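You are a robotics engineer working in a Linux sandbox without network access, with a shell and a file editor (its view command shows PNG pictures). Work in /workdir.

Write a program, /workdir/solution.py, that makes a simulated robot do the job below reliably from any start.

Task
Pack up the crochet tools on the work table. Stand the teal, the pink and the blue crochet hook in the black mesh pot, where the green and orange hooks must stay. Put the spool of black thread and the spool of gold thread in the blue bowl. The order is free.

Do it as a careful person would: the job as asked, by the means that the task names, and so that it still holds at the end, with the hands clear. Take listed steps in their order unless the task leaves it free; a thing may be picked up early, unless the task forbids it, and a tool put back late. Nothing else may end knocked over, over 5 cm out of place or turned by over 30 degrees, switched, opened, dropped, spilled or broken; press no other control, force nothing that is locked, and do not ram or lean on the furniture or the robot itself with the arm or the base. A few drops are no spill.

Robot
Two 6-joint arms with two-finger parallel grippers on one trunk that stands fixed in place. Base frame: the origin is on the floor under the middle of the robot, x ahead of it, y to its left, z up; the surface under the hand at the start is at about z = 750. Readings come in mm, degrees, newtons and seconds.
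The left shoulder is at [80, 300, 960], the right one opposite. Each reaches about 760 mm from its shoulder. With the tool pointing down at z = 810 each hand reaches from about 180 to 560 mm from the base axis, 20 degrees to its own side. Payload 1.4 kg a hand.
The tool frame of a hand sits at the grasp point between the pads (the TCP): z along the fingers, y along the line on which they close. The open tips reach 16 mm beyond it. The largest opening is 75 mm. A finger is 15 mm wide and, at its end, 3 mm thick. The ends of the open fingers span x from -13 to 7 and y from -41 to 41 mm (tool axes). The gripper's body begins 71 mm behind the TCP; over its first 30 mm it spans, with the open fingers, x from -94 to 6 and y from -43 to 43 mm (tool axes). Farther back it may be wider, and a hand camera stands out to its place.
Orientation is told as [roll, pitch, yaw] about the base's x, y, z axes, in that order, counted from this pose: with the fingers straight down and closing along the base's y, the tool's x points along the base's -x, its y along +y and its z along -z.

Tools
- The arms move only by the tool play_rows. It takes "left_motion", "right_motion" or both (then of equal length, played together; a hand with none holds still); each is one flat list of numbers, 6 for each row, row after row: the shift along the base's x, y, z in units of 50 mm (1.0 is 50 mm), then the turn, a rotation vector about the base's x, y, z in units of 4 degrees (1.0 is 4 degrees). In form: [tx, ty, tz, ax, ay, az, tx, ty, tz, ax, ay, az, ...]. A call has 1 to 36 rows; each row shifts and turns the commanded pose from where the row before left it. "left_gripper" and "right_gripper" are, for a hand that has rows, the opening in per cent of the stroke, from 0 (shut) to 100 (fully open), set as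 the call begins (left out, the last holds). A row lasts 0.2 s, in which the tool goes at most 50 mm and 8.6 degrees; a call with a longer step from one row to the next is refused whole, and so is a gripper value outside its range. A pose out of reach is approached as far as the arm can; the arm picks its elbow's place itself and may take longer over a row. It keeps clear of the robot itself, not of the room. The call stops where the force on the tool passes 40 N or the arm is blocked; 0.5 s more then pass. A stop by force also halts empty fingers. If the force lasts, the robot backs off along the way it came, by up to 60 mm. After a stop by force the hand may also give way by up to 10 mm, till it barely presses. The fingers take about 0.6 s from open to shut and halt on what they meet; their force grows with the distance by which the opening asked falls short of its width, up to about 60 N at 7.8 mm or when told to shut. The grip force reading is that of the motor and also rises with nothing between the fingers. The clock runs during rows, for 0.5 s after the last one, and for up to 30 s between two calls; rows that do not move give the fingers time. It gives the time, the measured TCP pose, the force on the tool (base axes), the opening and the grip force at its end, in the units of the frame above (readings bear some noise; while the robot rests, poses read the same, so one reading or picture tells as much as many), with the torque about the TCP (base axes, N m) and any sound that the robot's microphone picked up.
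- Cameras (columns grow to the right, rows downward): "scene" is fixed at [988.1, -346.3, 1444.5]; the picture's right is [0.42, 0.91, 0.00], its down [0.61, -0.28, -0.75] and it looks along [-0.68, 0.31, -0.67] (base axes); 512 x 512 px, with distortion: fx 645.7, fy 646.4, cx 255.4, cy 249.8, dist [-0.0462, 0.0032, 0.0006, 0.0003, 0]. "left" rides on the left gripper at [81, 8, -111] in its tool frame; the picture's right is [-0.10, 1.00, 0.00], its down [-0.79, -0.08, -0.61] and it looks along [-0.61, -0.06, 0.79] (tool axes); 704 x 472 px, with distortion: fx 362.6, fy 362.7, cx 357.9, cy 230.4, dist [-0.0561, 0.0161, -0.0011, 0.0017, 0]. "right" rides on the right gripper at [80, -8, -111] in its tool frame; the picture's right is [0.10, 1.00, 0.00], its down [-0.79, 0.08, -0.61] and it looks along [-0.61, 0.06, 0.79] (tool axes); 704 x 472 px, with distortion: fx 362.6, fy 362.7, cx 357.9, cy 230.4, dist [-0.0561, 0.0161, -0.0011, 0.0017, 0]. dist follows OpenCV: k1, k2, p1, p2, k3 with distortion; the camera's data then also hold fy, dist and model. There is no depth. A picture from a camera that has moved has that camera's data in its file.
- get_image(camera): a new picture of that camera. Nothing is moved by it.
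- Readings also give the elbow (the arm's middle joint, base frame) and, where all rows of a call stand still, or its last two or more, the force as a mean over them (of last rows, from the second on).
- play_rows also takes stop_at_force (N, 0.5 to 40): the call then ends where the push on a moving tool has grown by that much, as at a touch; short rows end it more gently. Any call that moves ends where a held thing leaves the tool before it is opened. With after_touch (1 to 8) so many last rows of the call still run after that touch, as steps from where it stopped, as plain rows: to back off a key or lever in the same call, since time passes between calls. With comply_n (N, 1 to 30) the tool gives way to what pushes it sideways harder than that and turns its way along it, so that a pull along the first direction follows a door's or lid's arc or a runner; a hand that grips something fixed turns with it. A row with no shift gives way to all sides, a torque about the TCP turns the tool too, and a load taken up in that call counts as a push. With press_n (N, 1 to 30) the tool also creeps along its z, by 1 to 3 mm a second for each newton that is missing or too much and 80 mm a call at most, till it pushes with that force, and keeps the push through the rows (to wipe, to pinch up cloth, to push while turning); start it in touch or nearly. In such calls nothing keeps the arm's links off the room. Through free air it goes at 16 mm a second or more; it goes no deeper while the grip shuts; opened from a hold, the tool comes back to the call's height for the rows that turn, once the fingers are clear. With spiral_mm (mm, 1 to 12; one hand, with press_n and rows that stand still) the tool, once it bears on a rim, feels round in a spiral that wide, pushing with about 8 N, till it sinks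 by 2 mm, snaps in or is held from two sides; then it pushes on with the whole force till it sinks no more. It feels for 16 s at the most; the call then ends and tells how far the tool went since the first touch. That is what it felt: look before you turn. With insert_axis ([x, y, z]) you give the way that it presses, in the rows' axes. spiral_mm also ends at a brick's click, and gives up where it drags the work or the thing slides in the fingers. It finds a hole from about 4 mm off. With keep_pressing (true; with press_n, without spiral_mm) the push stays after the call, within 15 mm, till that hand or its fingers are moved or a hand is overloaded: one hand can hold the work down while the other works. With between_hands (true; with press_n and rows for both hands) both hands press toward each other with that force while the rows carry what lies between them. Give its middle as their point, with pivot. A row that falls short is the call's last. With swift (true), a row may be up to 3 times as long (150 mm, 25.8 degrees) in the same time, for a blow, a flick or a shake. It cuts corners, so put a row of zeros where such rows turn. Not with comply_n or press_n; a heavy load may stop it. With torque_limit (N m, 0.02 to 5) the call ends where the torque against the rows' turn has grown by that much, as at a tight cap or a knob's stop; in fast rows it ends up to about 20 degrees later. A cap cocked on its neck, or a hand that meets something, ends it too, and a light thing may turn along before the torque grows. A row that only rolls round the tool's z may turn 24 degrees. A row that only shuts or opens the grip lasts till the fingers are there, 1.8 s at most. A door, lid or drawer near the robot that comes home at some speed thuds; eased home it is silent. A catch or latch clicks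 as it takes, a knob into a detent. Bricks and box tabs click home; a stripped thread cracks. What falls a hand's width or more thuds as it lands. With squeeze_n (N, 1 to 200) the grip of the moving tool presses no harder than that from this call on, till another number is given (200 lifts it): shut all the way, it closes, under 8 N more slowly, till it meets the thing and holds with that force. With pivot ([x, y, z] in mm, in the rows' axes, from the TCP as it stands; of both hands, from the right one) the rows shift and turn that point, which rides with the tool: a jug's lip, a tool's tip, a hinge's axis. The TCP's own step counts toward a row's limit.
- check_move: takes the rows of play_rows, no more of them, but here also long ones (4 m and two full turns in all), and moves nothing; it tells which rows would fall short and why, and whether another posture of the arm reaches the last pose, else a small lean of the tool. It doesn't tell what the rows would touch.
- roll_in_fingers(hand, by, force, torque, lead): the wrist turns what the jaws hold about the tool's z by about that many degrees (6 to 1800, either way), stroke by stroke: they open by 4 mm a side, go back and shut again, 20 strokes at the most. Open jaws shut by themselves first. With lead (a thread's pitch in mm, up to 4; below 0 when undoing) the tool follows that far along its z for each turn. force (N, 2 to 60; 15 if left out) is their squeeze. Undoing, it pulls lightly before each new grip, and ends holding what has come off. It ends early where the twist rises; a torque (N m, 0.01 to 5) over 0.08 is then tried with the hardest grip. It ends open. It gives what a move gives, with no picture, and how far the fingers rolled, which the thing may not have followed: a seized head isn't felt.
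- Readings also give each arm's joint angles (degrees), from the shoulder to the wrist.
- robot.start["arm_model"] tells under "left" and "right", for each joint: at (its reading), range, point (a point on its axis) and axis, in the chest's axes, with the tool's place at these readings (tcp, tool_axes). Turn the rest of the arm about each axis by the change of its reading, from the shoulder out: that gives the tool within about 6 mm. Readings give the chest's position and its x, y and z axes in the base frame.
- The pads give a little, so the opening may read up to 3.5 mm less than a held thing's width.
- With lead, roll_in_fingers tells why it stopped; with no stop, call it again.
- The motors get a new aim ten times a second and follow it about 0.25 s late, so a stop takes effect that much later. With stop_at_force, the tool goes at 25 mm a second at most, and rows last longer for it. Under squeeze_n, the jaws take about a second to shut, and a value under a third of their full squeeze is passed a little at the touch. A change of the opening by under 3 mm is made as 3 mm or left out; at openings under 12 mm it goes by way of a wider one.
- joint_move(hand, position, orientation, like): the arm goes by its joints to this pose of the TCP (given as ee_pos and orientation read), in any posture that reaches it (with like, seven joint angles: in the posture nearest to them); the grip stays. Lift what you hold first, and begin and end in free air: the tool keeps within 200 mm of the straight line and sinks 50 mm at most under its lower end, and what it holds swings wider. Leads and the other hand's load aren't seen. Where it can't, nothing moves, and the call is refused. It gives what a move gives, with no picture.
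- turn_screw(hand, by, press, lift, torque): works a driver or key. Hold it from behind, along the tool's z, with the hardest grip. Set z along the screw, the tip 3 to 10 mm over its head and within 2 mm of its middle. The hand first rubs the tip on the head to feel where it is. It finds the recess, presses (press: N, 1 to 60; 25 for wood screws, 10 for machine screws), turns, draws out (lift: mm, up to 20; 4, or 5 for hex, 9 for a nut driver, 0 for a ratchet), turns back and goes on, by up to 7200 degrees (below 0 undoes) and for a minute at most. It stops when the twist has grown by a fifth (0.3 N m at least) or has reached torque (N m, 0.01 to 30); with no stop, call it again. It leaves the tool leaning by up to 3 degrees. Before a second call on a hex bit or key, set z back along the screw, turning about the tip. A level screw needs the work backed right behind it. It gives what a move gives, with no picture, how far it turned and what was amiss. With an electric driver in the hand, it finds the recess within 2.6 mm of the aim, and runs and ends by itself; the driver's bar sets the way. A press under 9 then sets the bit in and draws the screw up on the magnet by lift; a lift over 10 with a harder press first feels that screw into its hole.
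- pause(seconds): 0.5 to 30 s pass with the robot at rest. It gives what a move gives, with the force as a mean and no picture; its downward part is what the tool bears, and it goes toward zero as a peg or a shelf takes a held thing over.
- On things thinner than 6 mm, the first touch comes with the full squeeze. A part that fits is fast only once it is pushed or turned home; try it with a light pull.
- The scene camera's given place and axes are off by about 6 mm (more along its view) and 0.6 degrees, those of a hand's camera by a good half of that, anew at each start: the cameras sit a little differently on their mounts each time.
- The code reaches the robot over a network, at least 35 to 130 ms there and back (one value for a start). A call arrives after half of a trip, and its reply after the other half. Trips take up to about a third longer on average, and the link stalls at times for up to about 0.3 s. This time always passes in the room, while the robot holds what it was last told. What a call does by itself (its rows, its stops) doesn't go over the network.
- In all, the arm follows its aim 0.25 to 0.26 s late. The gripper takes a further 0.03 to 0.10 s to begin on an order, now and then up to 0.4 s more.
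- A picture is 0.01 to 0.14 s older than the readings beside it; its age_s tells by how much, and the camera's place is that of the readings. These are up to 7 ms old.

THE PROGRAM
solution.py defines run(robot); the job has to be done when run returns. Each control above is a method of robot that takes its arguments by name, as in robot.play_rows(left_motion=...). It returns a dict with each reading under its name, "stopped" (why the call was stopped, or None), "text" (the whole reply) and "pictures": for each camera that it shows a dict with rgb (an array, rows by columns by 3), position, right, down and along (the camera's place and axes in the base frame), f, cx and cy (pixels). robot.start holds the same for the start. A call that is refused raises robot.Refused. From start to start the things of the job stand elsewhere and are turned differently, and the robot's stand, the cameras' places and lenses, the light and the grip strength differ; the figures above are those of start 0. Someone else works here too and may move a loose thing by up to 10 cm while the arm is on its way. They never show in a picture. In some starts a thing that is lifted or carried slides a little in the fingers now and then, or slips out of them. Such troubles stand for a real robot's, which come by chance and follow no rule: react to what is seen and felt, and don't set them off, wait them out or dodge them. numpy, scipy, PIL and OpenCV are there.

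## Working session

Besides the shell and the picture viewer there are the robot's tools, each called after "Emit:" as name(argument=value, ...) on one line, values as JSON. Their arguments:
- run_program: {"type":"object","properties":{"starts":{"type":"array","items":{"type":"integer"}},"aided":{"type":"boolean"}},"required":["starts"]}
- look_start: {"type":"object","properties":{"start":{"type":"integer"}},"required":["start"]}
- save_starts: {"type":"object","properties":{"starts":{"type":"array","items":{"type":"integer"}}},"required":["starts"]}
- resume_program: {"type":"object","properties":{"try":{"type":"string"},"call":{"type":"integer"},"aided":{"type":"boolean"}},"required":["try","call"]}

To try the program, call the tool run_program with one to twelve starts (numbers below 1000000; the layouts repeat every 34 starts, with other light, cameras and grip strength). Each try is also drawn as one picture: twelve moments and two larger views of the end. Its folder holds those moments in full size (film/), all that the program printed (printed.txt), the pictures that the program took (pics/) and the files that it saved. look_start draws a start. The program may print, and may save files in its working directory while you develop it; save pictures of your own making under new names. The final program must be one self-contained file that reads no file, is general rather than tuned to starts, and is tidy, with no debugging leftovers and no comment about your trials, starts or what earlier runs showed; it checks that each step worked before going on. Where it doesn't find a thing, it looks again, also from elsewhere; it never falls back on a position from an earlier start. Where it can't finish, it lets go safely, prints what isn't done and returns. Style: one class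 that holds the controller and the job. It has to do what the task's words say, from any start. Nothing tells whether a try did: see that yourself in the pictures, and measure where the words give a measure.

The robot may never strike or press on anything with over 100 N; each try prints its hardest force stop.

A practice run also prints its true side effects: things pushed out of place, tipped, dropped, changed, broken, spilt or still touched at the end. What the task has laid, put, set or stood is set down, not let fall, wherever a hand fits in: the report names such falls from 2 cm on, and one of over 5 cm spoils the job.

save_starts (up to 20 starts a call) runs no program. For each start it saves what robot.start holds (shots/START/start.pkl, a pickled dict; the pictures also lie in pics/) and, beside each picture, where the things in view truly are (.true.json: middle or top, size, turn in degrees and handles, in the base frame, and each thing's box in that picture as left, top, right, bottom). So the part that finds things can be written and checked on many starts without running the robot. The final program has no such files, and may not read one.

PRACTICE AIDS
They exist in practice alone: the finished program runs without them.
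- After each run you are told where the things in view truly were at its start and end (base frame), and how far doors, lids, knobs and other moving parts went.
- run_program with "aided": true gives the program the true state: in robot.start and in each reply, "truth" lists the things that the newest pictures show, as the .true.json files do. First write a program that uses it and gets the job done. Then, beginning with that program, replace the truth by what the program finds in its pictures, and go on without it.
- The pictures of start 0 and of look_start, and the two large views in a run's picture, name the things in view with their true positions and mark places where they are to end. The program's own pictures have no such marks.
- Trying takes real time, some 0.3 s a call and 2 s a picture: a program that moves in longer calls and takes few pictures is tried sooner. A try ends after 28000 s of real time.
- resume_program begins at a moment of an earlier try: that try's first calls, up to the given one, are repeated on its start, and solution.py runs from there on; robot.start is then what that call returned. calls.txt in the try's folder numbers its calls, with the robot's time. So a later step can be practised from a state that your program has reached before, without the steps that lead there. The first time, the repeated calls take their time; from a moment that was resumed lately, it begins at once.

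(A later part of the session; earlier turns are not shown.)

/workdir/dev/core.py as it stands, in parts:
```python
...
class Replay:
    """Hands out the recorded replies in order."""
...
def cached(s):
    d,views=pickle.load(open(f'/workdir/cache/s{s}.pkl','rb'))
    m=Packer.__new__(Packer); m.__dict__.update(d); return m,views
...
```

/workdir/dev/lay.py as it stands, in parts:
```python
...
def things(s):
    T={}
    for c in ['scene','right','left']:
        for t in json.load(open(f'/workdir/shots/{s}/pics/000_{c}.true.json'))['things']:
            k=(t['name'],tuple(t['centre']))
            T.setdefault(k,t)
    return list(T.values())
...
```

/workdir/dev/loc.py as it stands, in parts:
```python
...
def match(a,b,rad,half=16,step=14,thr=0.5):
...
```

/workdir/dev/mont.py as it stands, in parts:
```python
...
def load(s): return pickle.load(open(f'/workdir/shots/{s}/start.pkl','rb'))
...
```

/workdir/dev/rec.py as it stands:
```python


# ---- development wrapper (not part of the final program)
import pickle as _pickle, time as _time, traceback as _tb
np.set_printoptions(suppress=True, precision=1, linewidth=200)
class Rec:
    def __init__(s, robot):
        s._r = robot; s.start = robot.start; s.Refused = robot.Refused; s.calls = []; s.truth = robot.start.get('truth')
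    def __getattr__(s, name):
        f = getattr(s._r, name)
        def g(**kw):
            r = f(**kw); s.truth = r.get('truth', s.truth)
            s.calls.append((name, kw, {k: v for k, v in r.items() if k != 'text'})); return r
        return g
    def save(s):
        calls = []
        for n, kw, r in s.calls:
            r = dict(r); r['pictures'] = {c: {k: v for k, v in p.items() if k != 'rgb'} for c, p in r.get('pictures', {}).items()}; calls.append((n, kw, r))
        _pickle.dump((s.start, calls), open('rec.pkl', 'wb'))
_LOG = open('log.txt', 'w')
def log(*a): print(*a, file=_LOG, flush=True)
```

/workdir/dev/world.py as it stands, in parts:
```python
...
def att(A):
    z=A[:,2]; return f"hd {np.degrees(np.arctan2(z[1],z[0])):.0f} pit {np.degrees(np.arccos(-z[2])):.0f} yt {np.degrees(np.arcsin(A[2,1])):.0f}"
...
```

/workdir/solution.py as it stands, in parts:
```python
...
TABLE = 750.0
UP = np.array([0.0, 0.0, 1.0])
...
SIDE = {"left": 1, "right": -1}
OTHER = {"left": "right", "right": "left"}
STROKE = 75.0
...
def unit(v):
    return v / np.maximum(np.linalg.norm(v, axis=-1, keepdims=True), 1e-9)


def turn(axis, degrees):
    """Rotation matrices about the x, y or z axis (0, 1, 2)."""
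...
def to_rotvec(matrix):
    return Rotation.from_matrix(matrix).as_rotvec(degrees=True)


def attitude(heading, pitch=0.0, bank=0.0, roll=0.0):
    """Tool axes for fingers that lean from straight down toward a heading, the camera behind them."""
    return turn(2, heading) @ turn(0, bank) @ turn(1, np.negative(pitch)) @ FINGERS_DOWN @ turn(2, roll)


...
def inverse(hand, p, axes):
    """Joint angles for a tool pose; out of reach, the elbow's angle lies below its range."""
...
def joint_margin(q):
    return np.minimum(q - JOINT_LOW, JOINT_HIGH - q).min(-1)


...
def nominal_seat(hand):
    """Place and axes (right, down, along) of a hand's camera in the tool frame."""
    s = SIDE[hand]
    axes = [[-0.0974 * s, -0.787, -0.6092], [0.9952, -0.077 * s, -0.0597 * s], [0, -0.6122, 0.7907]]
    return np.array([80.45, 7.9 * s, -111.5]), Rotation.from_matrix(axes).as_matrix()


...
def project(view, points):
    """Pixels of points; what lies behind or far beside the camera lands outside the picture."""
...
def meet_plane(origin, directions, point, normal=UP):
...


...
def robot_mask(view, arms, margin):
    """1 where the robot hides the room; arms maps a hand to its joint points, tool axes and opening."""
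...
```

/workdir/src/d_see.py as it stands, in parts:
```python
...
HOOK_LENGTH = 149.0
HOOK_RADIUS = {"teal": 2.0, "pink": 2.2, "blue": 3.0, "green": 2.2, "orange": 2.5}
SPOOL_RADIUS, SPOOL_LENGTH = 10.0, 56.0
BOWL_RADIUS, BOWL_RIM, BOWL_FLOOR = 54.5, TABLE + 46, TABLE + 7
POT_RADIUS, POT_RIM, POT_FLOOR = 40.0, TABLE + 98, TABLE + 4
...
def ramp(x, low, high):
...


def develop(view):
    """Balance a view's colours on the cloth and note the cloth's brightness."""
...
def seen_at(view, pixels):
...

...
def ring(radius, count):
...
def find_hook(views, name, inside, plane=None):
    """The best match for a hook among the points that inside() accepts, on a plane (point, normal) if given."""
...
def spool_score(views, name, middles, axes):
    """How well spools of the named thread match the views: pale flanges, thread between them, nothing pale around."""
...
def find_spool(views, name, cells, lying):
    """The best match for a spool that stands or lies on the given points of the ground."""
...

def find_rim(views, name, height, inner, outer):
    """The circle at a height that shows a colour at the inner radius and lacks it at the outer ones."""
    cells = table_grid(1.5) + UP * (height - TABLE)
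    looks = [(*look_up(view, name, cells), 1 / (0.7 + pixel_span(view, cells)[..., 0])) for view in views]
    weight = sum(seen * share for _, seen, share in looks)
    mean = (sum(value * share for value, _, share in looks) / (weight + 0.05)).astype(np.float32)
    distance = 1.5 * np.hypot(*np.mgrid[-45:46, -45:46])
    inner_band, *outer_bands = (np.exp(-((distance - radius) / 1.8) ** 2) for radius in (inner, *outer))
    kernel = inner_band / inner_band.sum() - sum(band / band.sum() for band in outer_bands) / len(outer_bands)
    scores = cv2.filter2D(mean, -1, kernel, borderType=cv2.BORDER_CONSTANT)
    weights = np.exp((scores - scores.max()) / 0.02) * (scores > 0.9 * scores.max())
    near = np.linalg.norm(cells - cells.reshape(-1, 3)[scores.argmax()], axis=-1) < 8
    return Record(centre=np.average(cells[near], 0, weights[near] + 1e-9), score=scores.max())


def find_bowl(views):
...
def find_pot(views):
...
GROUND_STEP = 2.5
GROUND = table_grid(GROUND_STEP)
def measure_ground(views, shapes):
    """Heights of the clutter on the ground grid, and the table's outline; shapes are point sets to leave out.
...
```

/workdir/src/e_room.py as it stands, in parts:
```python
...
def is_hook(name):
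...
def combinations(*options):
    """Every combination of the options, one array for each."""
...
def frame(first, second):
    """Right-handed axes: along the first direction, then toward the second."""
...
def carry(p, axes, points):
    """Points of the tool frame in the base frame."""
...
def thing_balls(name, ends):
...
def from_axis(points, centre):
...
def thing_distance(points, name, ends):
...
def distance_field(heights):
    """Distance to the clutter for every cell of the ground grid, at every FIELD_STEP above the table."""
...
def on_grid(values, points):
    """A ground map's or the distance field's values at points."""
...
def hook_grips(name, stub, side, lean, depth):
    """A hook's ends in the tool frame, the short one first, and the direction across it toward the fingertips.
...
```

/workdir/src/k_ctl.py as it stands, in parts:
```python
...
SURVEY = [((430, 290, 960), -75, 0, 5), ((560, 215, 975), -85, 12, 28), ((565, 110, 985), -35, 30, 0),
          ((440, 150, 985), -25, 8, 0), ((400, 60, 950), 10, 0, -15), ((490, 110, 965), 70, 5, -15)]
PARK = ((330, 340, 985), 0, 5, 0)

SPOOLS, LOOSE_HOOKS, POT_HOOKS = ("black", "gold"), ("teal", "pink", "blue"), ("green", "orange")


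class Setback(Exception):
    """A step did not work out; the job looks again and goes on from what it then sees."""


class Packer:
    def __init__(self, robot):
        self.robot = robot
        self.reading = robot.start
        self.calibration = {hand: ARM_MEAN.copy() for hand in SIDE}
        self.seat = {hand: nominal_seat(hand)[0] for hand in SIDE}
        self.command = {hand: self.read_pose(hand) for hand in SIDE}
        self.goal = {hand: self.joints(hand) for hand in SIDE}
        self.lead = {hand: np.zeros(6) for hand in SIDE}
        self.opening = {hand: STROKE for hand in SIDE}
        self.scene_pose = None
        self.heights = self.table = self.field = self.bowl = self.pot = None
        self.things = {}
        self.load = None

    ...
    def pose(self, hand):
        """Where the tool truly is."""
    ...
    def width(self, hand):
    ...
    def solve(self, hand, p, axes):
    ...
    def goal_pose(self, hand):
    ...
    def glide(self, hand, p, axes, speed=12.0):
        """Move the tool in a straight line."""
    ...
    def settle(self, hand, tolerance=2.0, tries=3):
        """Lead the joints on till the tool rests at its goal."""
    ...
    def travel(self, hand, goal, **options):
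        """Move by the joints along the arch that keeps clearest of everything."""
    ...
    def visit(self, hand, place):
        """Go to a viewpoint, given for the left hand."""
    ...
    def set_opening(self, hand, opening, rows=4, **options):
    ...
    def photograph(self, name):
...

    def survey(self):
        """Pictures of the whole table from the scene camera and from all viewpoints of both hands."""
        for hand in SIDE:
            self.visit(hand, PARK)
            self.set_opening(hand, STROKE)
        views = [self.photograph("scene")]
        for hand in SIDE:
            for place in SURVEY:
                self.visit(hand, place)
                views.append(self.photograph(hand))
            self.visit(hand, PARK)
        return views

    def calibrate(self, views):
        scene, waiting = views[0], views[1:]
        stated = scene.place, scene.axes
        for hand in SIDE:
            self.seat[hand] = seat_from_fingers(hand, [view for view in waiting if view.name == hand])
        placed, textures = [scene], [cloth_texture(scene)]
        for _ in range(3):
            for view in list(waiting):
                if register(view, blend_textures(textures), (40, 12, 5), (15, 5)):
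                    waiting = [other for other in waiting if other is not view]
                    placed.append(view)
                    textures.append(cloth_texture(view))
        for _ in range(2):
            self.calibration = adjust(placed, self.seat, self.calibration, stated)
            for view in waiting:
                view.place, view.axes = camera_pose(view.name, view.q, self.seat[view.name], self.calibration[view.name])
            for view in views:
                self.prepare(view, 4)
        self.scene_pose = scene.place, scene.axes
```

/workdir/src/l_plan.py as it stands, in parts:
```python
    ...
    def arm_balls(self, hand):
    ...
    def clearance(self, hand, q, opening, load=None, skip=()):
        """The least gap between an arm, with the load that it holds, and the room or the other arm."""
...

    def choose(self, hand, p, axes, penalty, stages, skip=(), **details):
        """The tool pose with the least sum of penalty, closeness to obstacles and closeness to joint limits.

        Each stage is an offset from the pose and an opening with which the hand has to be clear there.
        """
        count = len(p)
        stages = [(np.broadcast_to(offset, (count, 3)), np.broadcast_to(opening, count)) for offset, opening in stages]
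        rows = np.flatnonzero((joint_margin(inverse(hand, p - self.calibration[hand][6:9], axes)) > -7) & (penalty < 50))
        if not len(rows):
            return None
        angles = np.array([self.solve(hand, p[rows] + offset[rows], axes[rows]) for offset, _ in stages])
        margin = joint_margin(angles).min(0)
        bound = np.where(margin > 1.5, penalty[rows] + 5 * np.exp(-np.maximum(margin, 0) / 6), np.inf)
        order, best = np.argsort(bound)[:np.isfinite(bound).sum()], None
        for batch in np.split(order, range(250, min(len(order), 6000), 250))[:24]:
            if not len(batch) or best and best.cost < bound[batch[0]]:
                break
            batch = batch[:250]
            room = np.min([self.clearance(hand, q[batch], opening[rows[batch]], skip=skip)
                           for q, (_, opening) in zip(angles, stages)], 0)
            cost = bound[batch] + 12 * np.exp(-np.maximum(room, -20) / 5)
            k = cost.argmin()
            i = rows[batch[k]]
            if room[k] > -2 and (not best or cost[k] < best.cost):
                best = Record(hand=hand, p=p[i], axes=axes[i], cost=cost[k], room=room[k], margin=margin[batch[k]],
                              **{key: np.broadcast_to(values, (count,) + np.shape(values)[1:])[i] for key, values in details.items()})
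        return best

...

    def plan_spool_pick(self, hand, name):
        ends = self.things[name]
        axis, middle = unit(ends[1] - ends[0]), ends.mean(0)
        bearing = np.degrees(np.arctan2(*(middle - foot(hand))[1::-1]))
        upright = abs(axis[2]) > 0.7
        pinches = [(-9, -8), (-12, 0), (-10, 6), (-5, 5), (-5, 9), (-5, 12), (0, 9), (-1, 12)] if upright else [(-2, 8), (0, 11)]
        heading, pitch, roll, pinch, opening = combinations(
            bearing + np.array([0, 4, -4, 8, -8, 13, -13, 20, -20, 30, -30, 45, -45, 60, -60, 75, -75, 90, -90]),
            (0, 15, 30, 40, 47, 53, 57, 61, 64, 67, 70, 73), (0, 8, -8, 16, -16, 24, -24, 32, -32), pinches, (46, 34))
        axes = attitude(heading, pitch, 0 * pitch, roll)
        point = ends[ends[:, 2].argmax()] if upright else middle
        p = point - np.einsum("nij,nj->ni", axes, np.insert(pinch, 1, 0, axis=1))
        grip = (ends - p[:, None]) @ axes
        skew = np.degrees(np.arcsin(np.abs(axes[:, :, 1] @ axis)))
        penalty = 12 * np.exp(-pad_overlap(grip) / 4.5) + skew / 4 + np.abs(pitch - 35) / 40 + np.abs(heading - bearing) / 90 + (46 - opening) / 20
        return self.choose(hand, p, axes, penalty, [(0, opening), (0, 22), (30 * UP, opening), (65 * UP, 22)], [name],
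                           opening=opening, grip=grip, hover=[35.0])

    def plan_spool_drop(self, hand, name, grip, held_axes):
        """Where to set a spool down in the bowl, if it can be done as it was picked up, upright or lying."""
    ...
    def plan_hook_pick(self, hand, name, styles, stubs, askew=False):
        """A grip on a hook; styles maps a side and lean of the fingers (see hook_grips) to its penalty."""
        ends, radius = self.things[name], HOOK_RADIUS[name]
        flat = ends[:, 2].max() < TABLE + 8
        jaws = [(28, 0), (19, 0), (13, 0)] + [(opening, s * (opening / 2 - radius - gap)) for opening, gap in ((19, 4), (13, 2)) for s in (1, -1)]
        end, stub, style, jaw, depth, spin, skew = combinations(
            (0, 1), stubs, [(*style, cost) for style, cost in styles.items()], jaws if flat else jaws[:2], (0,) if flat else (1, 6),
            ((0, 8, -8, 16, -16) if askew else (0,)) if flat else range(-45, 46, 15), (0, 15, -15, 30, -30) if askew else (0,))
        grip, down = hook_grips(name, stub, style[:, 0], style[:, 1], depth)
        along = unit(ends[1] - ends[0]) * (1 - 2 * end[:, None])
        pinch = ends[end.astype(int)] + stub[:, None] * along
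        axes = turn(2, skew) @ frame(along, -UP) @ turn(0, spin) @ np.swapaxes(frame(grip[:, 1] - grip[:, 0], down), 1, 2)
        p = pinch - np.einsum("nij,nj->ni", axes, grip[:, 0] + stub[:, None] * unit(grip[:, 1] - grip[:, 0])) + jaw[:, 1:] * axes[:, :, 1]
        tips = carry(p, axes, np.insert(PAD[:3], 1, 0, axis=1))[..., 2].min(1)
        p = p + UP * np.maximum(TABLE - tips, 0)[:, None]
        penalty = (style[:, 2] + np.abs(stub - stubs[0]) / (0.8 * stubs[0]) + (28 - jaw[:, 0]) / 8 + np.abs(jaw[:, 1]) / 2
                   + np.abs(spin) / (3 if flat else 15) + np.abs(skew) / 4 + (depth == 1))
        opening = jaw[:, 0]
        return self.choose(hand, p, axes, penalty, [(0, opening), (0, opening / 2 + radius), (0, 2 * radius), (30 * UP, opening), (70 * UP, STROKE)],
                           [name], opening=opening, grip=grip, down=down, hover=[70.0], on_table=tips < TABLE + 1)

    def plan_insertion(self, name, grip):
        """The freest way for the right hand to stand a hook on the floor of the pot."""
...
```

```bash
cd /workdir && python - <<'EOF'
s=open('src/l_plan.py').read()
a=s.index("    def choose(self"); b=s.index("    def plan_spool_pick")
s=s[:a]+'''    def rate(self, hand, p, axes, penalty, stages, skip=(), keep=1):
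        """Costs of tool poses: their penalty plus their closeness to obstacles and to joint limits.

        Each stage is an offset from the pose and an opening with which the hand has to be clear there.
        Poses that cannot be among the keep cheapest are left at infinity, like those that are not possible.
        """
        stages = [(np.broadcast_to(offset, p.shape), np.broadcast_to(opening, len(p))) for offset, opening in stages]
        costs = np.full(len(p), np.inf)
        rows = np.flatnonzero((joint_margin(inverse(hand, p - self.calibration[hand][6:9], axes)) > -7) & (penalty < 40))
        angles = np.array([self.solve(hand, p[rows] + offset[rows], axes[rows]) for offset, _ in stages])
        margin = joint_margin(angles).min(0)
        bound = penalty[rows] + 5 * np.exp(-np.maximum(margin, 0) / 6)
        order = [i for i in np.argsort(bound) if margin[i] > 1.5][:6000]
        for first in range(0, len(order), 250):
            batch = order[first:first + 250]
            if (costs < bound[batch[0]]).sum() >= keep:
                break
            room = np.min([self.clearance(hand, q[batch], opening[rows[batch]], skip=skip)
                           for q, (_, opening) in zip(angles, stages)], 0)
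            costs[rows[batch]] = np.where(room > -2, bound[batch] + 12 * np.exp(-np.maximum(room, -2) / 5), np.inf)
        return costs

    def choose(self, hand, p, axes, penalty, stages, skip=(), **details):
        """The cheapest of the poses, with its row of each of the details; None if none is possible."""
        costs = self.rate(hand, p, axes, penalty, stages, skip)
        if not np.isfinite(costs).any():
            return None
        i = costs.argmin()
        return Record(hand=hand, p=p[i], axes=axes[i], cost=costs[i], **{key: values[i] for key, values in details.items()})

    def plan_view(self, hand, points, penalty):
        """A viewpoint that shows the points past both arms; penalty rates the lines of sight."""
        heading, pitch, bank, distance, aim = combinations(
            range(-120, 121, 15), range(-10, 61, 10), (-30, -15, 0, 15, 30), (200, 260, 330, 400), (0.3, 0.55))
        axes = attitude(heading, pitch, bank)
        sight = unit(axes[:, :, 2] - aim[:, None] * axes[:, :, 0])
        cameras = points.mean(0) - sight * distance[:, None]
        p = cameras - axes @ self.seat[hand]
        keep = (joint_margin(inverse(hand, p, axes)) > 0) & (p[:, 2] > TABLE + 90)
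        p, axes, sight, cameras, distance = p[keep], axes[keep], sight[keep], cameras[keep], distance[keep]
        own = self.own_view[hand]
        shown = seen_at(own, project(own, (points - cameras[:, None]) @ axes))
        lines = points - cameras[:, None]
        for centre, radius in zip(*self.arm_balls(OTHER[hand])):
            if radius > 6:
                t = np.clip(((centre - cameras)[:, None] * lines).sum(-1) / (lines ** 2).sum(-1), 0, 1)
                shown &= np.linalg.norm(cameras[:, None] + t[..., None] * lines - centre, axis=-1) > radius + 6
        penalty = penalty(sight) + distance / 150 + 12 * (1 - shown.mean(1)) + 4 * ramp(p[:, 2], TABLE + 170, TABLE + 90)
        return self.choose(hand, p, axes, penalty, [(0, STROKE), (-20 * UP, STROKE)])

'''+s[b:]
s=s.replace("opening=opening, grip=grip, hover=[35.0])","opening=opening, grip=grip, on_table=np.zeros(len(p), bool))")
s=s.replace("[name], opening=opening, grip=grip, down=down, hover=[70.0], on_table=tips < TABLE + 1)","[name], opening=opening, grip=grip, down=down, style=style, on_table=tips < TABLE + 1)")
s+='''    def insertion_styles(self, name):
        """The styles of grip from which the right hand can stand a hook in the pot, with their costs."""
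        plans = {style: self.plan_insertion(name, hook_grips(name, np.array(float(END_STUBS[0])), *np.array(style, float), 0)[0])
                 for style in HOOK_STYLES}
        return {style: HOOK_STYLES[style] + plan.cost for style, plan in plans.items() if plan}

    def free_spots(self, name, styles):
        """Places on the bare table for a hook, with the cost of the right hand's grip on it there."""
        x, y, angle = combinations(np.arange(330, 640, 15), np.arange(-330, 200, 15), range(0, 180, 15))
        along = turn(2, angle)[:, :, 0]
        ends = np.column_stack([x, y, 0 * x + TABLE + HOOK_RADIUS[name]])[:, None] + np.array([[-0.5], [0.5]]) * HOOK_LENGTH * along[:, None]
        points = thing_balls(name, ends)[0][:, [0, 2, 4, 6, 8, 10, 12, 14, 16, 19]]
        room = np.minimum(self.distance(points, [name]), on_grid(GROUND_STEP * ndimage.distance_transform_edt(self.table), points) - 10).min(1)
        ends, crowding = ends[room > 12], 20 * np.exp(-room[room > 12] / 10)
        ends, crowding = np.vstack([ends, ends[:, ::-1]]), np.tile(crowding, 2)
        costs = np.full(len(ends), np.inf)
        for style, cost in styles.items():
            grip, down = hook_grips(name, np.array(float(END_STUBS[0])), *np.array(style, float), 0)
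            axes = frame(ends[:, 1] - ends[:, 0], -UP) @ frame(grip[1] - grip[0], down).T
            costs = np.minimum(costs, self.rate("right", ends[:, 0] - axes @ grip[0], axes, crowding + cost,
                                                [(0, 28), (70 * UP, STROKE)], [name], keep=700))
        return ends[np.isfinite(costs)], costs[np.isfinite(costs)]

    def plan_lay(self, hand, name, grip, down, spots):
        """Where a hand can lay its hook down on one of the free spots."""
        ends, costs = np.vstack([spots[0], spots[0][:, ::-1]]), np.tile(spots[1], 2)
        axes = frame(ends[:, 1] - ends[:, 0], -UP) @ frame(grip[1] - grip[0], down).T
        p = ends[:, 0] - axes @ grip[0]
        p = p + UP * np.maximum(TABLE - carry(p, axes, np.insert(PAD[:3], 1, 0, axis=1))[..., 2].min(1), 0)[:, None]
        return self.choose(hand, p, axes, costs, [(0, 20), (70 * UP, 20)], [name], ends=ends)

'''
open('src/l_plan.py','w').write(s)

s=open('src/k_ctl.py').read()
s=s.replace('''("green", "orange")
''','''("green", "orange")

# Styles of grip on a hook (side and lean, see hook_grips) with their penalties, and the stubs left beyond the fingers.
HOOK_STYLES = {(1, -20): 1.0, (1, 0): 0.0, (1, 12): 0.0, (1, 24): 0.5, (-1, 0): 0.0, (-1, 15): 0.3, (-1, 23): 0.6, (-1, 30): 1.0, (-1, 38): 2.5}
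END_STUBS, MIDDLE_STUBS = (15, 20, 11), (70, 50, 30, 15)
''',1)
s=s.replace("        self.things = {}\n","        self.own_view = {}\n        self.things = {}\n")
s=s.replace('''    def survey(self):
        """Pictures of the whole table from the scene camera and from all viewpoints of both hands."""''','''    def survey(self, shift=(0, 0, 0)):
        """Pictures of the whole table from the scene camera and from all viewpoints of both hands."""''')
s=s.replace('''            for place in SURVEY:
                self.visit(hand, place)''','''            for p, *angles in SURVEY:
                self.visit(hand, (np.add(p, shift), *angles))''')
s=s.replace('''        self.scene_pose = scene.place, scene.axes
''','''        self.scene_pose = scene.place, scene.axes
        for hand in SIDE:
            view = next(view for view in views if view.name == hand)
            own = Record(name=hand, rgb=view.rgb, lens=view.lens, dist=view.dist, place=self.seat[hand], axes=nominal_seat(hand)[1])
            own.hidden = robot_mask(own, {hand: (np.zeros((5, 3)), np.eye(3), STROKE)}, 10)
            own.hidden[:14], own.place = 1, np.zeros(3)
            self.own_view[hand] = own
''')
open('src/k_ctl.py','w').write(s)
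EOF
cat > src/m_job.py <<'EOF'
    # ------------------------------------------------------------ what stands where

    def is_packed(self, name):
        ends = self.things.get(name)
        if ends is None:
            return False
        if not is_hook(name):
            return from_axis(ends.mean(0), self.bowl) < BOWL_RADIUS - 12 and ends[:, 2].mean() < BOWL_RIM + 5
        low, high = ends[np.argsort(ends[:, 2])]
        mouth = meet_plane(low, high - low, self.pot)
        return high[2] > POT_RIM and low[2] < TABLE + 35 and from_axis(np.array([low, mouth]), self.pot).max() < POT_RADIUS + 6

    def over_table(self, points):
        return (points[..., 2] > TABLE - 2) & (points[..., 2] < TABLE + 160) & (np.abs(points - GROUND.mean((0, 1)))[..., :2] < [320, 495]).all(-1)

    def around_pot(self, points):
        return (from_axis(points, self.pot) < POT_RADIUS + 25) & self.over_table(points)

    def hook_on_table(self, views, name):
        hook = find_hook(views, name, self.over_table, (UP * (TABLE + HOOK_RADIUS[name]), UP))
        return hook if hook and hook.share > 0.2 and hook.score > 0.45 * hook.share else None

    def spool_in_bowl(self, views, name):
        cells = GROUND[from_axis(GROUND, self.bowl) < BOWL_RADIUS - 12]
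        cells = cells + UP * (2.5 + np.interp(from_axis(cells, self.bowl), *BOWL_WALL.T))[:, None]
        return best_of([find_spool(views, name, cells[from_axis(cells, self.bowl) < 28], False), find_spool(views, name, cells, True)], 0.2)

    def identify(self, views, name):
        """A thing's ends wherever the views show it best; None if they do not show it."""
        if is_hook(name):
            found = best_of([find_hook(views, name, self.around_pot)], 0.1 if name in POT_HOOKS else 0.3)
            if name in LOOSE_HOOKS:
                found = best_of([found, self.hook_on_table(views, name)], 0.3)
                if not found or found.score < 0.55:
                    found = best_of([found, find_hook(views, name, self.over_table)], 0.25)
        else:
            cells = GROUND[from_axis(GROUND, self.bowl) > BOWL_RADIUS]
            found = best_of([find_spool(views, name, cells, False), self.spool_in_bowl(views, name)], 0.2)
            if not found or found.score < 0.3:
                found = best_of([found, find_spool(views, name, cells[::2], True)], 0.2)
        return found and found.ends

    def take_stock(self, views):
        """Find the vessels and all things in a survey, and map the rest of the clutter."""
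        bowl, pot = find_bowl(views), find_pot(views)
        if bowl.score < 0.25 or pot.score < 0.15:
            raise Setback("the bowl or the pot is not in sight")
        self.bowl, self.pot = bowl.centre, pot.centre
        found = {name: self.identify(views, name) for name in SPOOLS + LOOSE_HOOKS + POT_HOOKS}
        self.things = {name: ends for name, ends in found.items() if ends is not None}
        shapes = [np.vstack([self.bowl + ring(r, 24) - UP * drop for r, drop in ((58, 0), (54, 25), (36, 46))]),
                  np.vstack([self.pot + ring(43, 24) - UP * drop for drop in (0, 98)])]
        for name, ends in self.things.items():
            radius = HOOK_RADIUS.get(name, SPOOL_RADIUS) + 3
            shapes.append((ends[:, None] + ring(radius, 12) @ frame(ends[1] - ends[0], [0.01, 0, 1])[:, [1, 2, 0]].T).reshape(-1, 3))
        self.heights, self.table = measure_ground(views, shapes)
        self.heights[(from_axis(GROUND, self.bowl) < BOWL_RADIUS - 5) | (from_axis(GROUND, self.pot) < POT_RADIUS)] = 0
        for name, ends in self.things.items():
            self.heights[(thing_distance(GROUND, name, ends) < 6) & (self.heights < 8)] = 0
        self.field = distance_field(self.heights)

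    def look_from(self, hand, points, penalty):
        plan = self.plan_view(hand, points, penalty)
        if not plan:
            raise Setback(f"the {hand} camera finds no viewpoint")
        self.travel(hand, self.solve(hand, plan.p, plan.axes), rest=2)
        self.set_opening(hand, STROKE)
        return self.photograph(hand)

    def check_vessel(self, view, name):
        """See that a vessel stands where it is thought to, and align the view with it."""
        found, centre = (find_pot([view]), self.pot) if name == "pot" else (find_bowl([view]), self.bowl)
        if found.score > 0.15 and np.linalg.norm(found.centre - centre) < 9:
            view.place = view.place + centre - found.centre
            return True
        return False

    # ------------------------------------------------------------ picking up

    def hover(self, name, plan):
        hand = plan.hand
        self.visit(OTHER[hand], PARK)
        self.travel(hand, self.solve(hand, plan.p + UP * (70 if is_hook(name) else 35), plan.axes))
        self.settle(hand, 3.0, 2)

    def approach(self, name, plan, replan):
        """Hover over a thing and look at it; the plan as corrected by that, or None if the thing lies elsewhere now."""
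        hand, expected = plan.hand, self.things[name]
        self.set_opening(hand, STROKE if is_hook(name) else 60)
        self.hover(name, plan)
        view = self.photograph(hand)
        if is_hook(name):
            for other in LOOSE_HOOKS:
                hook = None if self.is_packed(other) else self.hook_on_table([view], other)
                if hook and (other == name or hook.share > 0.4):
                    self.things[other] = hook.ends
                elif other == name and expected[:, 2].max() < TABLE + 8:
                    raise Setback(f"the {name} hook is not where it was")
        else:
            spool = aim_at_spool(view, name, expected)
            if not spool or spool.score < 0.2:
                raise Setback(f"the {name} spool is not where it was")
            self.things[name] = spool.ends
        if np.linalg.norm(self.things[name].mean(0) - expected.mean(0)) > 15:
            return None
        better = replan()
        if better and (np.linalg.norm(better.p - plan.p) > 15 or np.linalg.norm(to_rotvec(better.axes @ plan.axes.T)) > 10):
            self.hover(name, better)
        return better

    def lower(self, hand, p, axes, on_table):
        """Come down on a pose from above; on the table, till the fingertips rest on the cloth."""
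        self.glide(hand, p + 12 * UP, axes)
        self.settle(hand, 1.5)
        self.glide(hand, p - UP * (4 if on_table else 0), axes, 6.0)
        if not on_table:
            self.settle(hand, 2.0, 2)
        elif self.pose(hand)[0][2] > p[2] - 1:
            self.glide(hand, p - 7 * UP, axes, 6.0)

    def check_grip(self):
        if self.width(self.load.hand) < self.load.least:
            name, self.load = self.load.name, None
            raise Setback(f"the {name} {kind(name)} is not between the fingers")

    def grasp(self, name, plan):
        hand = plan.hand
        self.set_opening(hand, plan.opening)
        self.lower(hand, plan.p, plan.axes, plan.on_table)
        self.set_opening(hand, 0, 7, squeeze_n=SQUEEZE)
        self.load = Record(hand=hand, name=name, ends=plan.grip, plan=plan, least=0.7 if is_hook(name) else 10)
        self.check_grip()
        del self.things[name]
        self.lead[hand] = np.zeros(6)
        self.glide(hand, plan.p + 70 * UP, plan.axes)
        self.check_grip()

    def release(self, opening, retreat):
        hand, self.load = self.load.hand, None
        self.set_opening(hand, opening, 5)
        p, axes = self.goal_pose(hand)
        self.glide(hand, p + retreat, axes, 8.0)

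    # ------------------------------------------------------------ spools

    def pack_spool(self, name):
        plan = cheapest([self.plan_spool_pick(hand, name) for hand in SIDE], f"no hand can take the {name} spool")
        hand = plan.hand
        self.visit(OTHER[hand], PARK)
        plan = self.approach(name, plan, lambda: self.plan_spool_pick(hand, name))
        if not plan:
            return
        self.grasp(name, plan)
        drop = cheapest([self.plan_spool_drop(hand, name, plan.grip, plan.axes)], "no room in the bowl")
        self.travel(hand, self.solve(hand, drop.p + 70 * UP, drop.axes))
        self.check_grip()
        rim = self.bowl + ring(BOWL_RADIUS, 8)
        if not self.check_vessel(self.photograph("scene"), "bowl"):
            pass
        self.lower(hand, drop.p, drop.axes, False)
        self.check_grip()
        self.things[name] = drop.ends
        self.release(36, 70 * UP)
        views = [self.look_from(hand, rim, lambda sight: 8 * np.abs(sight[:, 2] + 0.85)), self.photograph("scene")]
        spool = self.spool_in_bowl(views, name)
        if not spool:
            raise Setback(f"the {name} spool is not seen in the bowl")
        self.things[name] = spool.ends

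    # ------------------------------------------------------------ hooks

    def pack_hook(self, name):
        styles = self.insertion_styles(name)
        plan = self.plan_hook_pick("right", name, styles, END_STUBS) if styles else None
        if not plan or plan.cost > min(styles.values()) + 7:
            relay = self.plan_relay(name, styles)
            if relay and (not plan or relay.cost + 3 < plan.cost):
                return self.relay_hook(name, relay)
        plan = cheapest([plan], f"no hand can take the {name} hook")
        plan = self.approach(name, plan, lambda: self.plan_hook_pick("right", name, {tuple(plan.style[:2]): 0}, END_STUBS))
        if plan:
            self.grasp(name, plan)
            self.stand_hook(name)
            self.inspect_pot(name)

    def plan_relay(self, name, styles):
        """A grip with which a hand can move a hook to a spot where the right hand can take it by its end."""
        spots, relays = self.free_spots(name, styles), []
        for hand in SIDE:
            for style, penalty in HOOK_STYLES.items():
                plan = self.plan_hook_pick(hand, name, {style: penalty}, MIDDLE_STUBS, askew=True)
                lay = plan and len(spots[0]) and self.plan_lay(hand, name, plan.grip, plan.down, spots)
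                if lay:
                    relays.append(Record(plan=plan, spots=spots, cost=plan.cost + lay.cost))
        return min(relays, key=lambda relay: relay.cost, default=None)

    def relay_hook(self, name, relay):
        hand, style = relay.plan.hand, tuple(relay.plan.style[:2])
        plan = self.approach(name, relay.plan, lambda: self.plan_hook_pick(hand, name, {style: 0}, MIDDLE_STUBS, askew=True))
        lay = plan and self.plan_lay(hand, name, plan.grip, plan.down, relay.spots)
        if lay:
            self.grasp(name, plan)
            self.lay_hook(lay)

    def lay_hook(self, lay):
        self.travel(lay.hand, self.solve(lay.hand, lay.p + 70 * UP, lay.axes))
        self.check_grip()
        self.lower(lay.hand, lay.p, lay.axes, True)
        self.check_grip()
        self.things[self.load.name] = lay.ends
        self.release(20, 74 * UP)

    def stand_hook(self, name):
        """Hold the hook over the pot, measure with the left camera how it sits in the fingers, and lower it."""
        view = None
        for _ in range(4):
            plan = cheapest([self.plan_insertion(name, self.load.ends)], f"no way into the pot for the {name} hook")
            self.travel("right", self.solve("right", plan.p + 135 * plan.up, plan.axes))
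            self.settle("right", 2.0)
            self.check_grip()
            p, axes = self.pose("right")
            ends, normal = carry(p, axes, self.load.ends), axes[:, 1]
            points = np.vstack([np.linspace(ends[0] * 0.7 + ends[1] * 0.3, ends[1] - 15 * plan.up, 6), self.pot + ring(POT_RADIUS, 4)])
            view = self.look_from("left", points, lambda sight: 8 * (1 - np.abs(sight @ normal)) ** 2 + 6 * np.maximum(sight[:, 2] + 0.45, 0))
            if not self.check_vessel(view, "pot"):
                raise Setback("the pot is not where it was")
            hook = find_hook([view], name, lambda points: (np.linalg.norm(points - p, axis=-1) < 160), (p, normal))
            if not hook or hook.share < 0.4 or hook.score < 0.3 * hook.share:
                raise Setback(f"the {name} hook is not seen in the hand")
            grip = (hook.ends - p) @ axes
            grip = grip[np.argsort(np.linalg.norm(grip, axis=1))]
            error, self.load.ends = grip[1] - self.load.ends[1], grip
            if np.linalg.norm(error) < 8:
                break
        else:
            raise Setback(f"the {name} hook keeps moving in the fingers")
        p = plan.p - plan.axes @ error
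        for rise in (105, 50, 12):
            self.glide("right", p + rise * plan.up, plan.axes)
            self.settle("right", 2.0, 2)
            self.check_grip()
        self.glide("right", p, plan.axes, 6.0)
        self.release(24, plan.retreat)

    def inspect_pot(self, name):
        """Find all hooks in the pot anew, among them the one just stood there."""
        points = np.vstack([self.pot + ring(POT_RADIUS, 6), self.pot + 40 * UP, self.pot - 90 * UP])
        views = [self.look_from("right", points, lambda sight: 10 * (1 + sight[:, 2]))]
        first = unit(self.pot - views[0].place)
        views += [self.look_from("left", points, lambda sight: 6 * np.abs(sight @ first - 0.6)), self.photograph("scene")]
        for view in views:
            self.check_vessel(view, "pot")
        for other in [name] + [hook for hook in HOOK_RADIUS if self.is_packed(hook)]:
            hook = best_of([find_hook(views, other, self.around_pot)], 0.15)
            if hook:
                self.things[other] = hook.ends
            if not self.is_packed(other):
                raise Setback(f"the {other} hook is not seen standing in the pot")

    # ------------------------------------------------------------ the job

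    def recover(self):
        """Put down what is held and bring both hands clear."""
        for hand in SIDE:
            p, axes = self.goal_pose(hand)
            if self.load and self.load.hand == hand and self.width(hand) >= self.load.least:
                plan = self.load.plan
                self.travel(hand, self.solve(hand, plan.p + 70 * UP, plan.axes))
                self.lower(hand, plan.p, plan.axes, plan.on_table)
                self.release(plan.opening, 70 * UP)
            elif p[2] < TABLE + 150:
                self.set_opening(hand, max(self.opening[hand], self.width(hand) + 12))
                self.glide(hand, p + 50 * UP, axes)
        self.load = None

    def work(self):
        views = self.survey()
        self.calibrate(views)
        self.take_stock(views)
        tries = dict.fromkeys(SPOOLS + LOOSE_HOOKS, 0)
        while True:
            todo = [name for name in tries if name in self.things and not self.is_packed(name) and tries[name] < 4]
            if not todo:
                break
            name = todo[0]
            tries[name] += 1
            try:
                self.visit("left", PARK)
                self.visit("right", PARK)
                (self.pack_hook if is_hook(name) else self.pack_spool)(name)
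            except Setback as setback:
                print(f"Looking again: {setback}.")
                self.recover()
                self.take_stock(self.survey())
        for hand in SIDE:
            self.visit(hand, PARK)
        print([name for name in tries if not self.is_packed(name)])


EOF
python - <<'EOF'
s=open('/workdir/src/d_see.py').read()
a=s.index("def find_rim(")
s=s[:a]+'''def aim_at_spool(view, name, ends):
    """A spool shifted across the line of sight to where one view shows it."""
    middle, axis = ends.mean(0), unit(ends[1] - ends[0])
    across = frame(middle - view.place, [0.01, 0, 1])[:, 1:]
    for span in (10.0, 3.0):
        middles = middle + np.column_stack(combinations(*[np.linspace(-span, span, 15)] * 2)) @ across.T
        scores = spool_score([view], name, middles, np.tile(axis, (len(middles), 1)))
        weights = np.exp((scores - scores.max()) / 0.04)
        middle = weights @ middles / weights.sum()
    return Record(ends=ends + middle - ends.mean(0), score=scores.max())


def best_of(matches, least):
    return max([match for match in matches if match and match.score > least], key=lambda match: match.score, default=None)


'''+s[a:]
open('/workdir/src/d_see.py','w').write(s)
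s=open('/workdir/src/k_ctl.py').read()
s=s.replace('''class Packer:''','''def kind(name):
    return "hook" if is_hook(name) else "spool"


def cheapest(plans, complaint):
    if not any(plans):
        raise Setback(complaint)
    return min(filter(None, plans), key=lambda plan: plan.cost)


class Packer:''').replace("END_STUBS, MIDDLE","SQUEEZE = 25\nEND_STUBS, MIDDLE")
open('/workdir/src/k_ctl.py','w').write(s)
EOF
cat > dev/trace.py <<'EOF'
def _short(x):
    if isinstance(x, np.ndarray): return np.array2string(x.ravel()[:9], precision=1, separator=',').replace(' ', '')
    if isinstance(x, Record):
        d = x.__dict__
        if 'rgb' in d: return 'view'
        if 'axes' in d:
            z = x.axes[:, 2]
            return f"<{x.hand} p{_short(x.p)} hd{np.degrees(np.arctan2(z[1],z[0])):.0f} pit{np.degrees(np.arccos(-z[2])):.0f} yt{np.degrees(np.arcsin(x.axes[2,1])):.0f} c{x.cost:.1f} " + ' '.join(f'{k}={_short(d[k])}' for k in ('opening', 'style', 'up', 'gap', 'ends') if k in d) + '>'
        return '<' + ' '.join(f'{k}={_short(v)}' for k, v in d.items() if k not in ('spots',)) + '>'
    if isinstance(x, (float, np.floating)): return f'{x:.2f}'
    if isinstance(x, dict): return '{' + ' '.join(f'{k}:{_short(v)}' for k, v in x.items()) + '}'
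    return str(x) if isinstance(x, (str, int, bool, np.bool_, type(None))) else '.'
_depth = [0]; _M = [None]; _quiet = [0]
def _state(m, h):
    p, a = m.pose(h); g, ga = m.goal_pose(h)
    return f"at{_short(p)} err{_short(p-g)} rot{np.linalg.norm(to_rotvec(a@ga.T)):.1f} w{m.width(h):.1f} g{m.reading[h+'_grip_force']:.0f} F{_short(np.array(m.reading[h+'_wrist_force']))}"
def _wrap(owner, name, enter=False, state=False, quiet=False):
    f = owner[name] if isinstance(owner, dict) else getattr(owner, name)
    def g(*a, **k):
        m = _M[0]; args = ' '.join(s for s in map(_short, a) if s != '.' and s != 'view' and len(s) < 200)
        if name in ('glide',): args = ' '.join(map(_short, a[1:3]))
        if name == 'travel': args = a[1]
        if enter and not _quiet[0]: log(' ' * _depth[0] + f'[{len(m.robot.calls)}] {name} {args}')
        _depth[0] += enter; _quiet[0] += quiet; n = len(m.robot.calls)
        try: r = f(*a, **k)
        except Setback as e:
            if not getattr(e, 'told', 0): log(f'!!! [{len(m.robot.calls)}] {name}: {e}'); e.told = 1
            raise
        finally: _depth[0] -= enter; _quiet[0] -= quiet
        if not _quiet[0]:
            if state and len(m.robot.calls) > n: log(' ' * _depth[0] + f'[{len(m.robot.calls)}] {name} {args} -> {_state(m, a[1])}')
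            elif not state and (not enter or r is not None and not isinstance(r, list)): log(' ' * _depth[0] + f'{name} {args} -> {_short(r)}')
        return r
    if isinstance(owner, dict): owner[name] = g
    else: setattr(owner, name, g)
def _trace():
    for n in 'pack_spool pack_hook relay_hook lay_hook stand_hook inspect_pot grasp release recover approach take_stock'.split(): _wrap(Packer, n, enter=True)
    for n in 'survey'.split(): _wrap(Packer, n, enter=True, quiet=True)
    for n in 'travel glide settle set_opening'.split(): _wrap(Packer, n, state=True)
    for n in 'plan_spool_pick plan_spool_drop plan_hook_pick plan_insertion plan_lay plan_view check_vessel'.split(): _wrap(Packer, n)
    for n in 'insertion_styles plan_relay identify'.split(): _wrap(Packer, n, quiet=True)
    for n in 'find_hook find_spool aim_at_spool find_bowl find_pot'.split(): _wrap(globals(), n)
    f = Packer.photograph
    def g(self, name):
        v = f(self, name); self.shots = getattr(self, 'shots', 0) + 1
        _POSES.append((name, v.place, v.axes, v.arms, dict(self.things), self.bowl, self.pot, self.load and self.load.name))
        if not _quiet[0]: log(' ' * _depth[0] + f'[{len(self.robot.calls)}] photo #{self.shots - 1} {name}')
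        return v
    Packer.photograph = g
_POSES = []
def run(robot):
    r = Rec(robot); m = Packer(r); _M[0] = m; _trace(); t = _time.time(); c = _time.process_time()
    try: m.work()
    except Exception: log(_tb.format_exc()); print('EXC', _tb.format_exc()[-300:])
    log('real', _time.time() - t, 'cpu', _time.process_time() - c)
    r.save(); _pickle.dump((_POSES, m.calibration, m.seat, m.heights, m.table), open('poses.pkl', 'wb'))
EOF
cat > dev/build.sh <<'EOF'
cd /workdir && cat src/*.py dev/rec.py dev/trace.py > solution.py && python -c "import ast;ast.parse(open('solution.py').read())" && wc -l solution.py
EOF
cat > dev/fake.py <<'EOF'
"""Dry run: replays a recorded survey, then an ideal robot with blank pictures; catches coding errors in planners."""
from world import *
m,views=cached(int(sys.argv[1]))
r=Replay(glob.glob(f'runs/00[67]_start{sys.argv[1]}')[0]); m2=Packer(r); m2.calibration=m.calibration; m2.seat=m.seat
for v in views: develop(v)
t=time.time(); m2.calibrate(views); m=m2
parked={h:inverse(h,np.array([330,340*SIDE[h],985.]),attitude(0,5)) for h in SIDE}; m.joints=lambda h:parked[h]
t=time.time(); m.take_stock(views); print('stock',time.time()-t,{k:(v.mean(0),m.is_packed(k)) for k,v in m.things.items()})
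for n in LOOSE_HOOKS:
    t=time.time(); st=m.insertion_styles(n); print(n,{k:round(v,1) for k,v in st.items()},time.time()-t)
    t=time.time(); rl=m.plan_relay(n,st); print(rl and (rl.cost,rl.plan.hand,rl.plan.style,len(rl.spots[0]),m.plan_lay(rl.plan.hand,n,rl.plan.grip,rl.plan.down,rl.spots).ends),time.time()-t)
t=time.time(); p=m.plan_view('left',m.pot+ring(40,6),lambda s:0*s[:,0]); print(p.p,att(p.axes),p.cost,time.time()-t)
EOF
sh dev/build.sh; python dev/fake.py 4
```

```text
1532 solution.py
stock 8.130092144012451 {'black': (array([716.8,   3. , 778. ]), np.False_), 'gold': (array([536.2,  96. , 778. ]), np.False_), 'teal': (array([648.5,  98.8, 752. ]), np.False_), 'pink': (array([440.9, 179.5, 752.2]), np.False_), 'blue': (array([479.6,  91.1, 753. ]), np.False_), 'green': (array([ 628.1, -209.7,  818.1]), np.True_), 'orange': (array([ 612.7, -212. ,  817.3]), np.True_)}
teal {(1, -20): np.float64(4.2), (1, 0): np.float64(1.3), (1, 12): np.float64(1.2), (1, 24): np.float64(1.7), (-1, 0): np.float64(9.6), (-1, 15): np.float64(3.3), (-1, 23): np.float64(2.6), (-1, 30): np.float64(3.1), (-1, 38): np.float64(4.9)} 1.5965564250946045
(np.float64(8.321394694107784), 'left', array([-1. , 38. ,  2.5]), 1341, array([[ 435. , -105.5,  752. ],
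       [ 435. , -254.5,  752. ]])) 2.624408006668091
pink {(1, -20): np.float64(4.4), (1, 0): np.float64(1.3), (1, 12): np.float64(1.2), (1, 24): np.float64(1.7), (-1, 0): np.float64(9.7), (-1, 15): np.float64(3.4), (-1, 23): np.float64(2.6), (-1, 30): np.float64(3.1), (-1, 38): np.float64(4.9)} 1.5094966888427734
(np.float64(6.65955913741426), 'left', array([-1.,  0.,  0.]), 1386, array([[435. , 209.5, 752.2],
       [435. ,  60.5, 752.2]])) 4.607224225997925
blue {(1, -20): np.float64(5.0), (1, 0): np.float64(1.6), (1, 12): np.float64(1.4), (1, 24): np.float64(1.9), (-1, 0): np.float64(10.3), (-1, 15): np.float64(3.9), (-1, 23): np.float64(2.9), (-1, 30): np.float64(3.5), (-1, 38): np.float64(5.2)} 1.5196762084960938
(np.float64(5.984563291593092), 'right', array([-1., 30.,  1.]), 1491, array([[ 475.7, -342. ,  753. ],
       [ 514.3, -198. ,  753. ]])) 5.0311479568481445
[ 532.2 -152.6  921.8] hd -38 pit 61 yt -15 1.7337516731265816 0.06394243240356445core_src:177: RuntimeWarning: divide by zero encountered in scalar divide
core_src:177: RuntimeWarning: invalid value encountered in multiply
```

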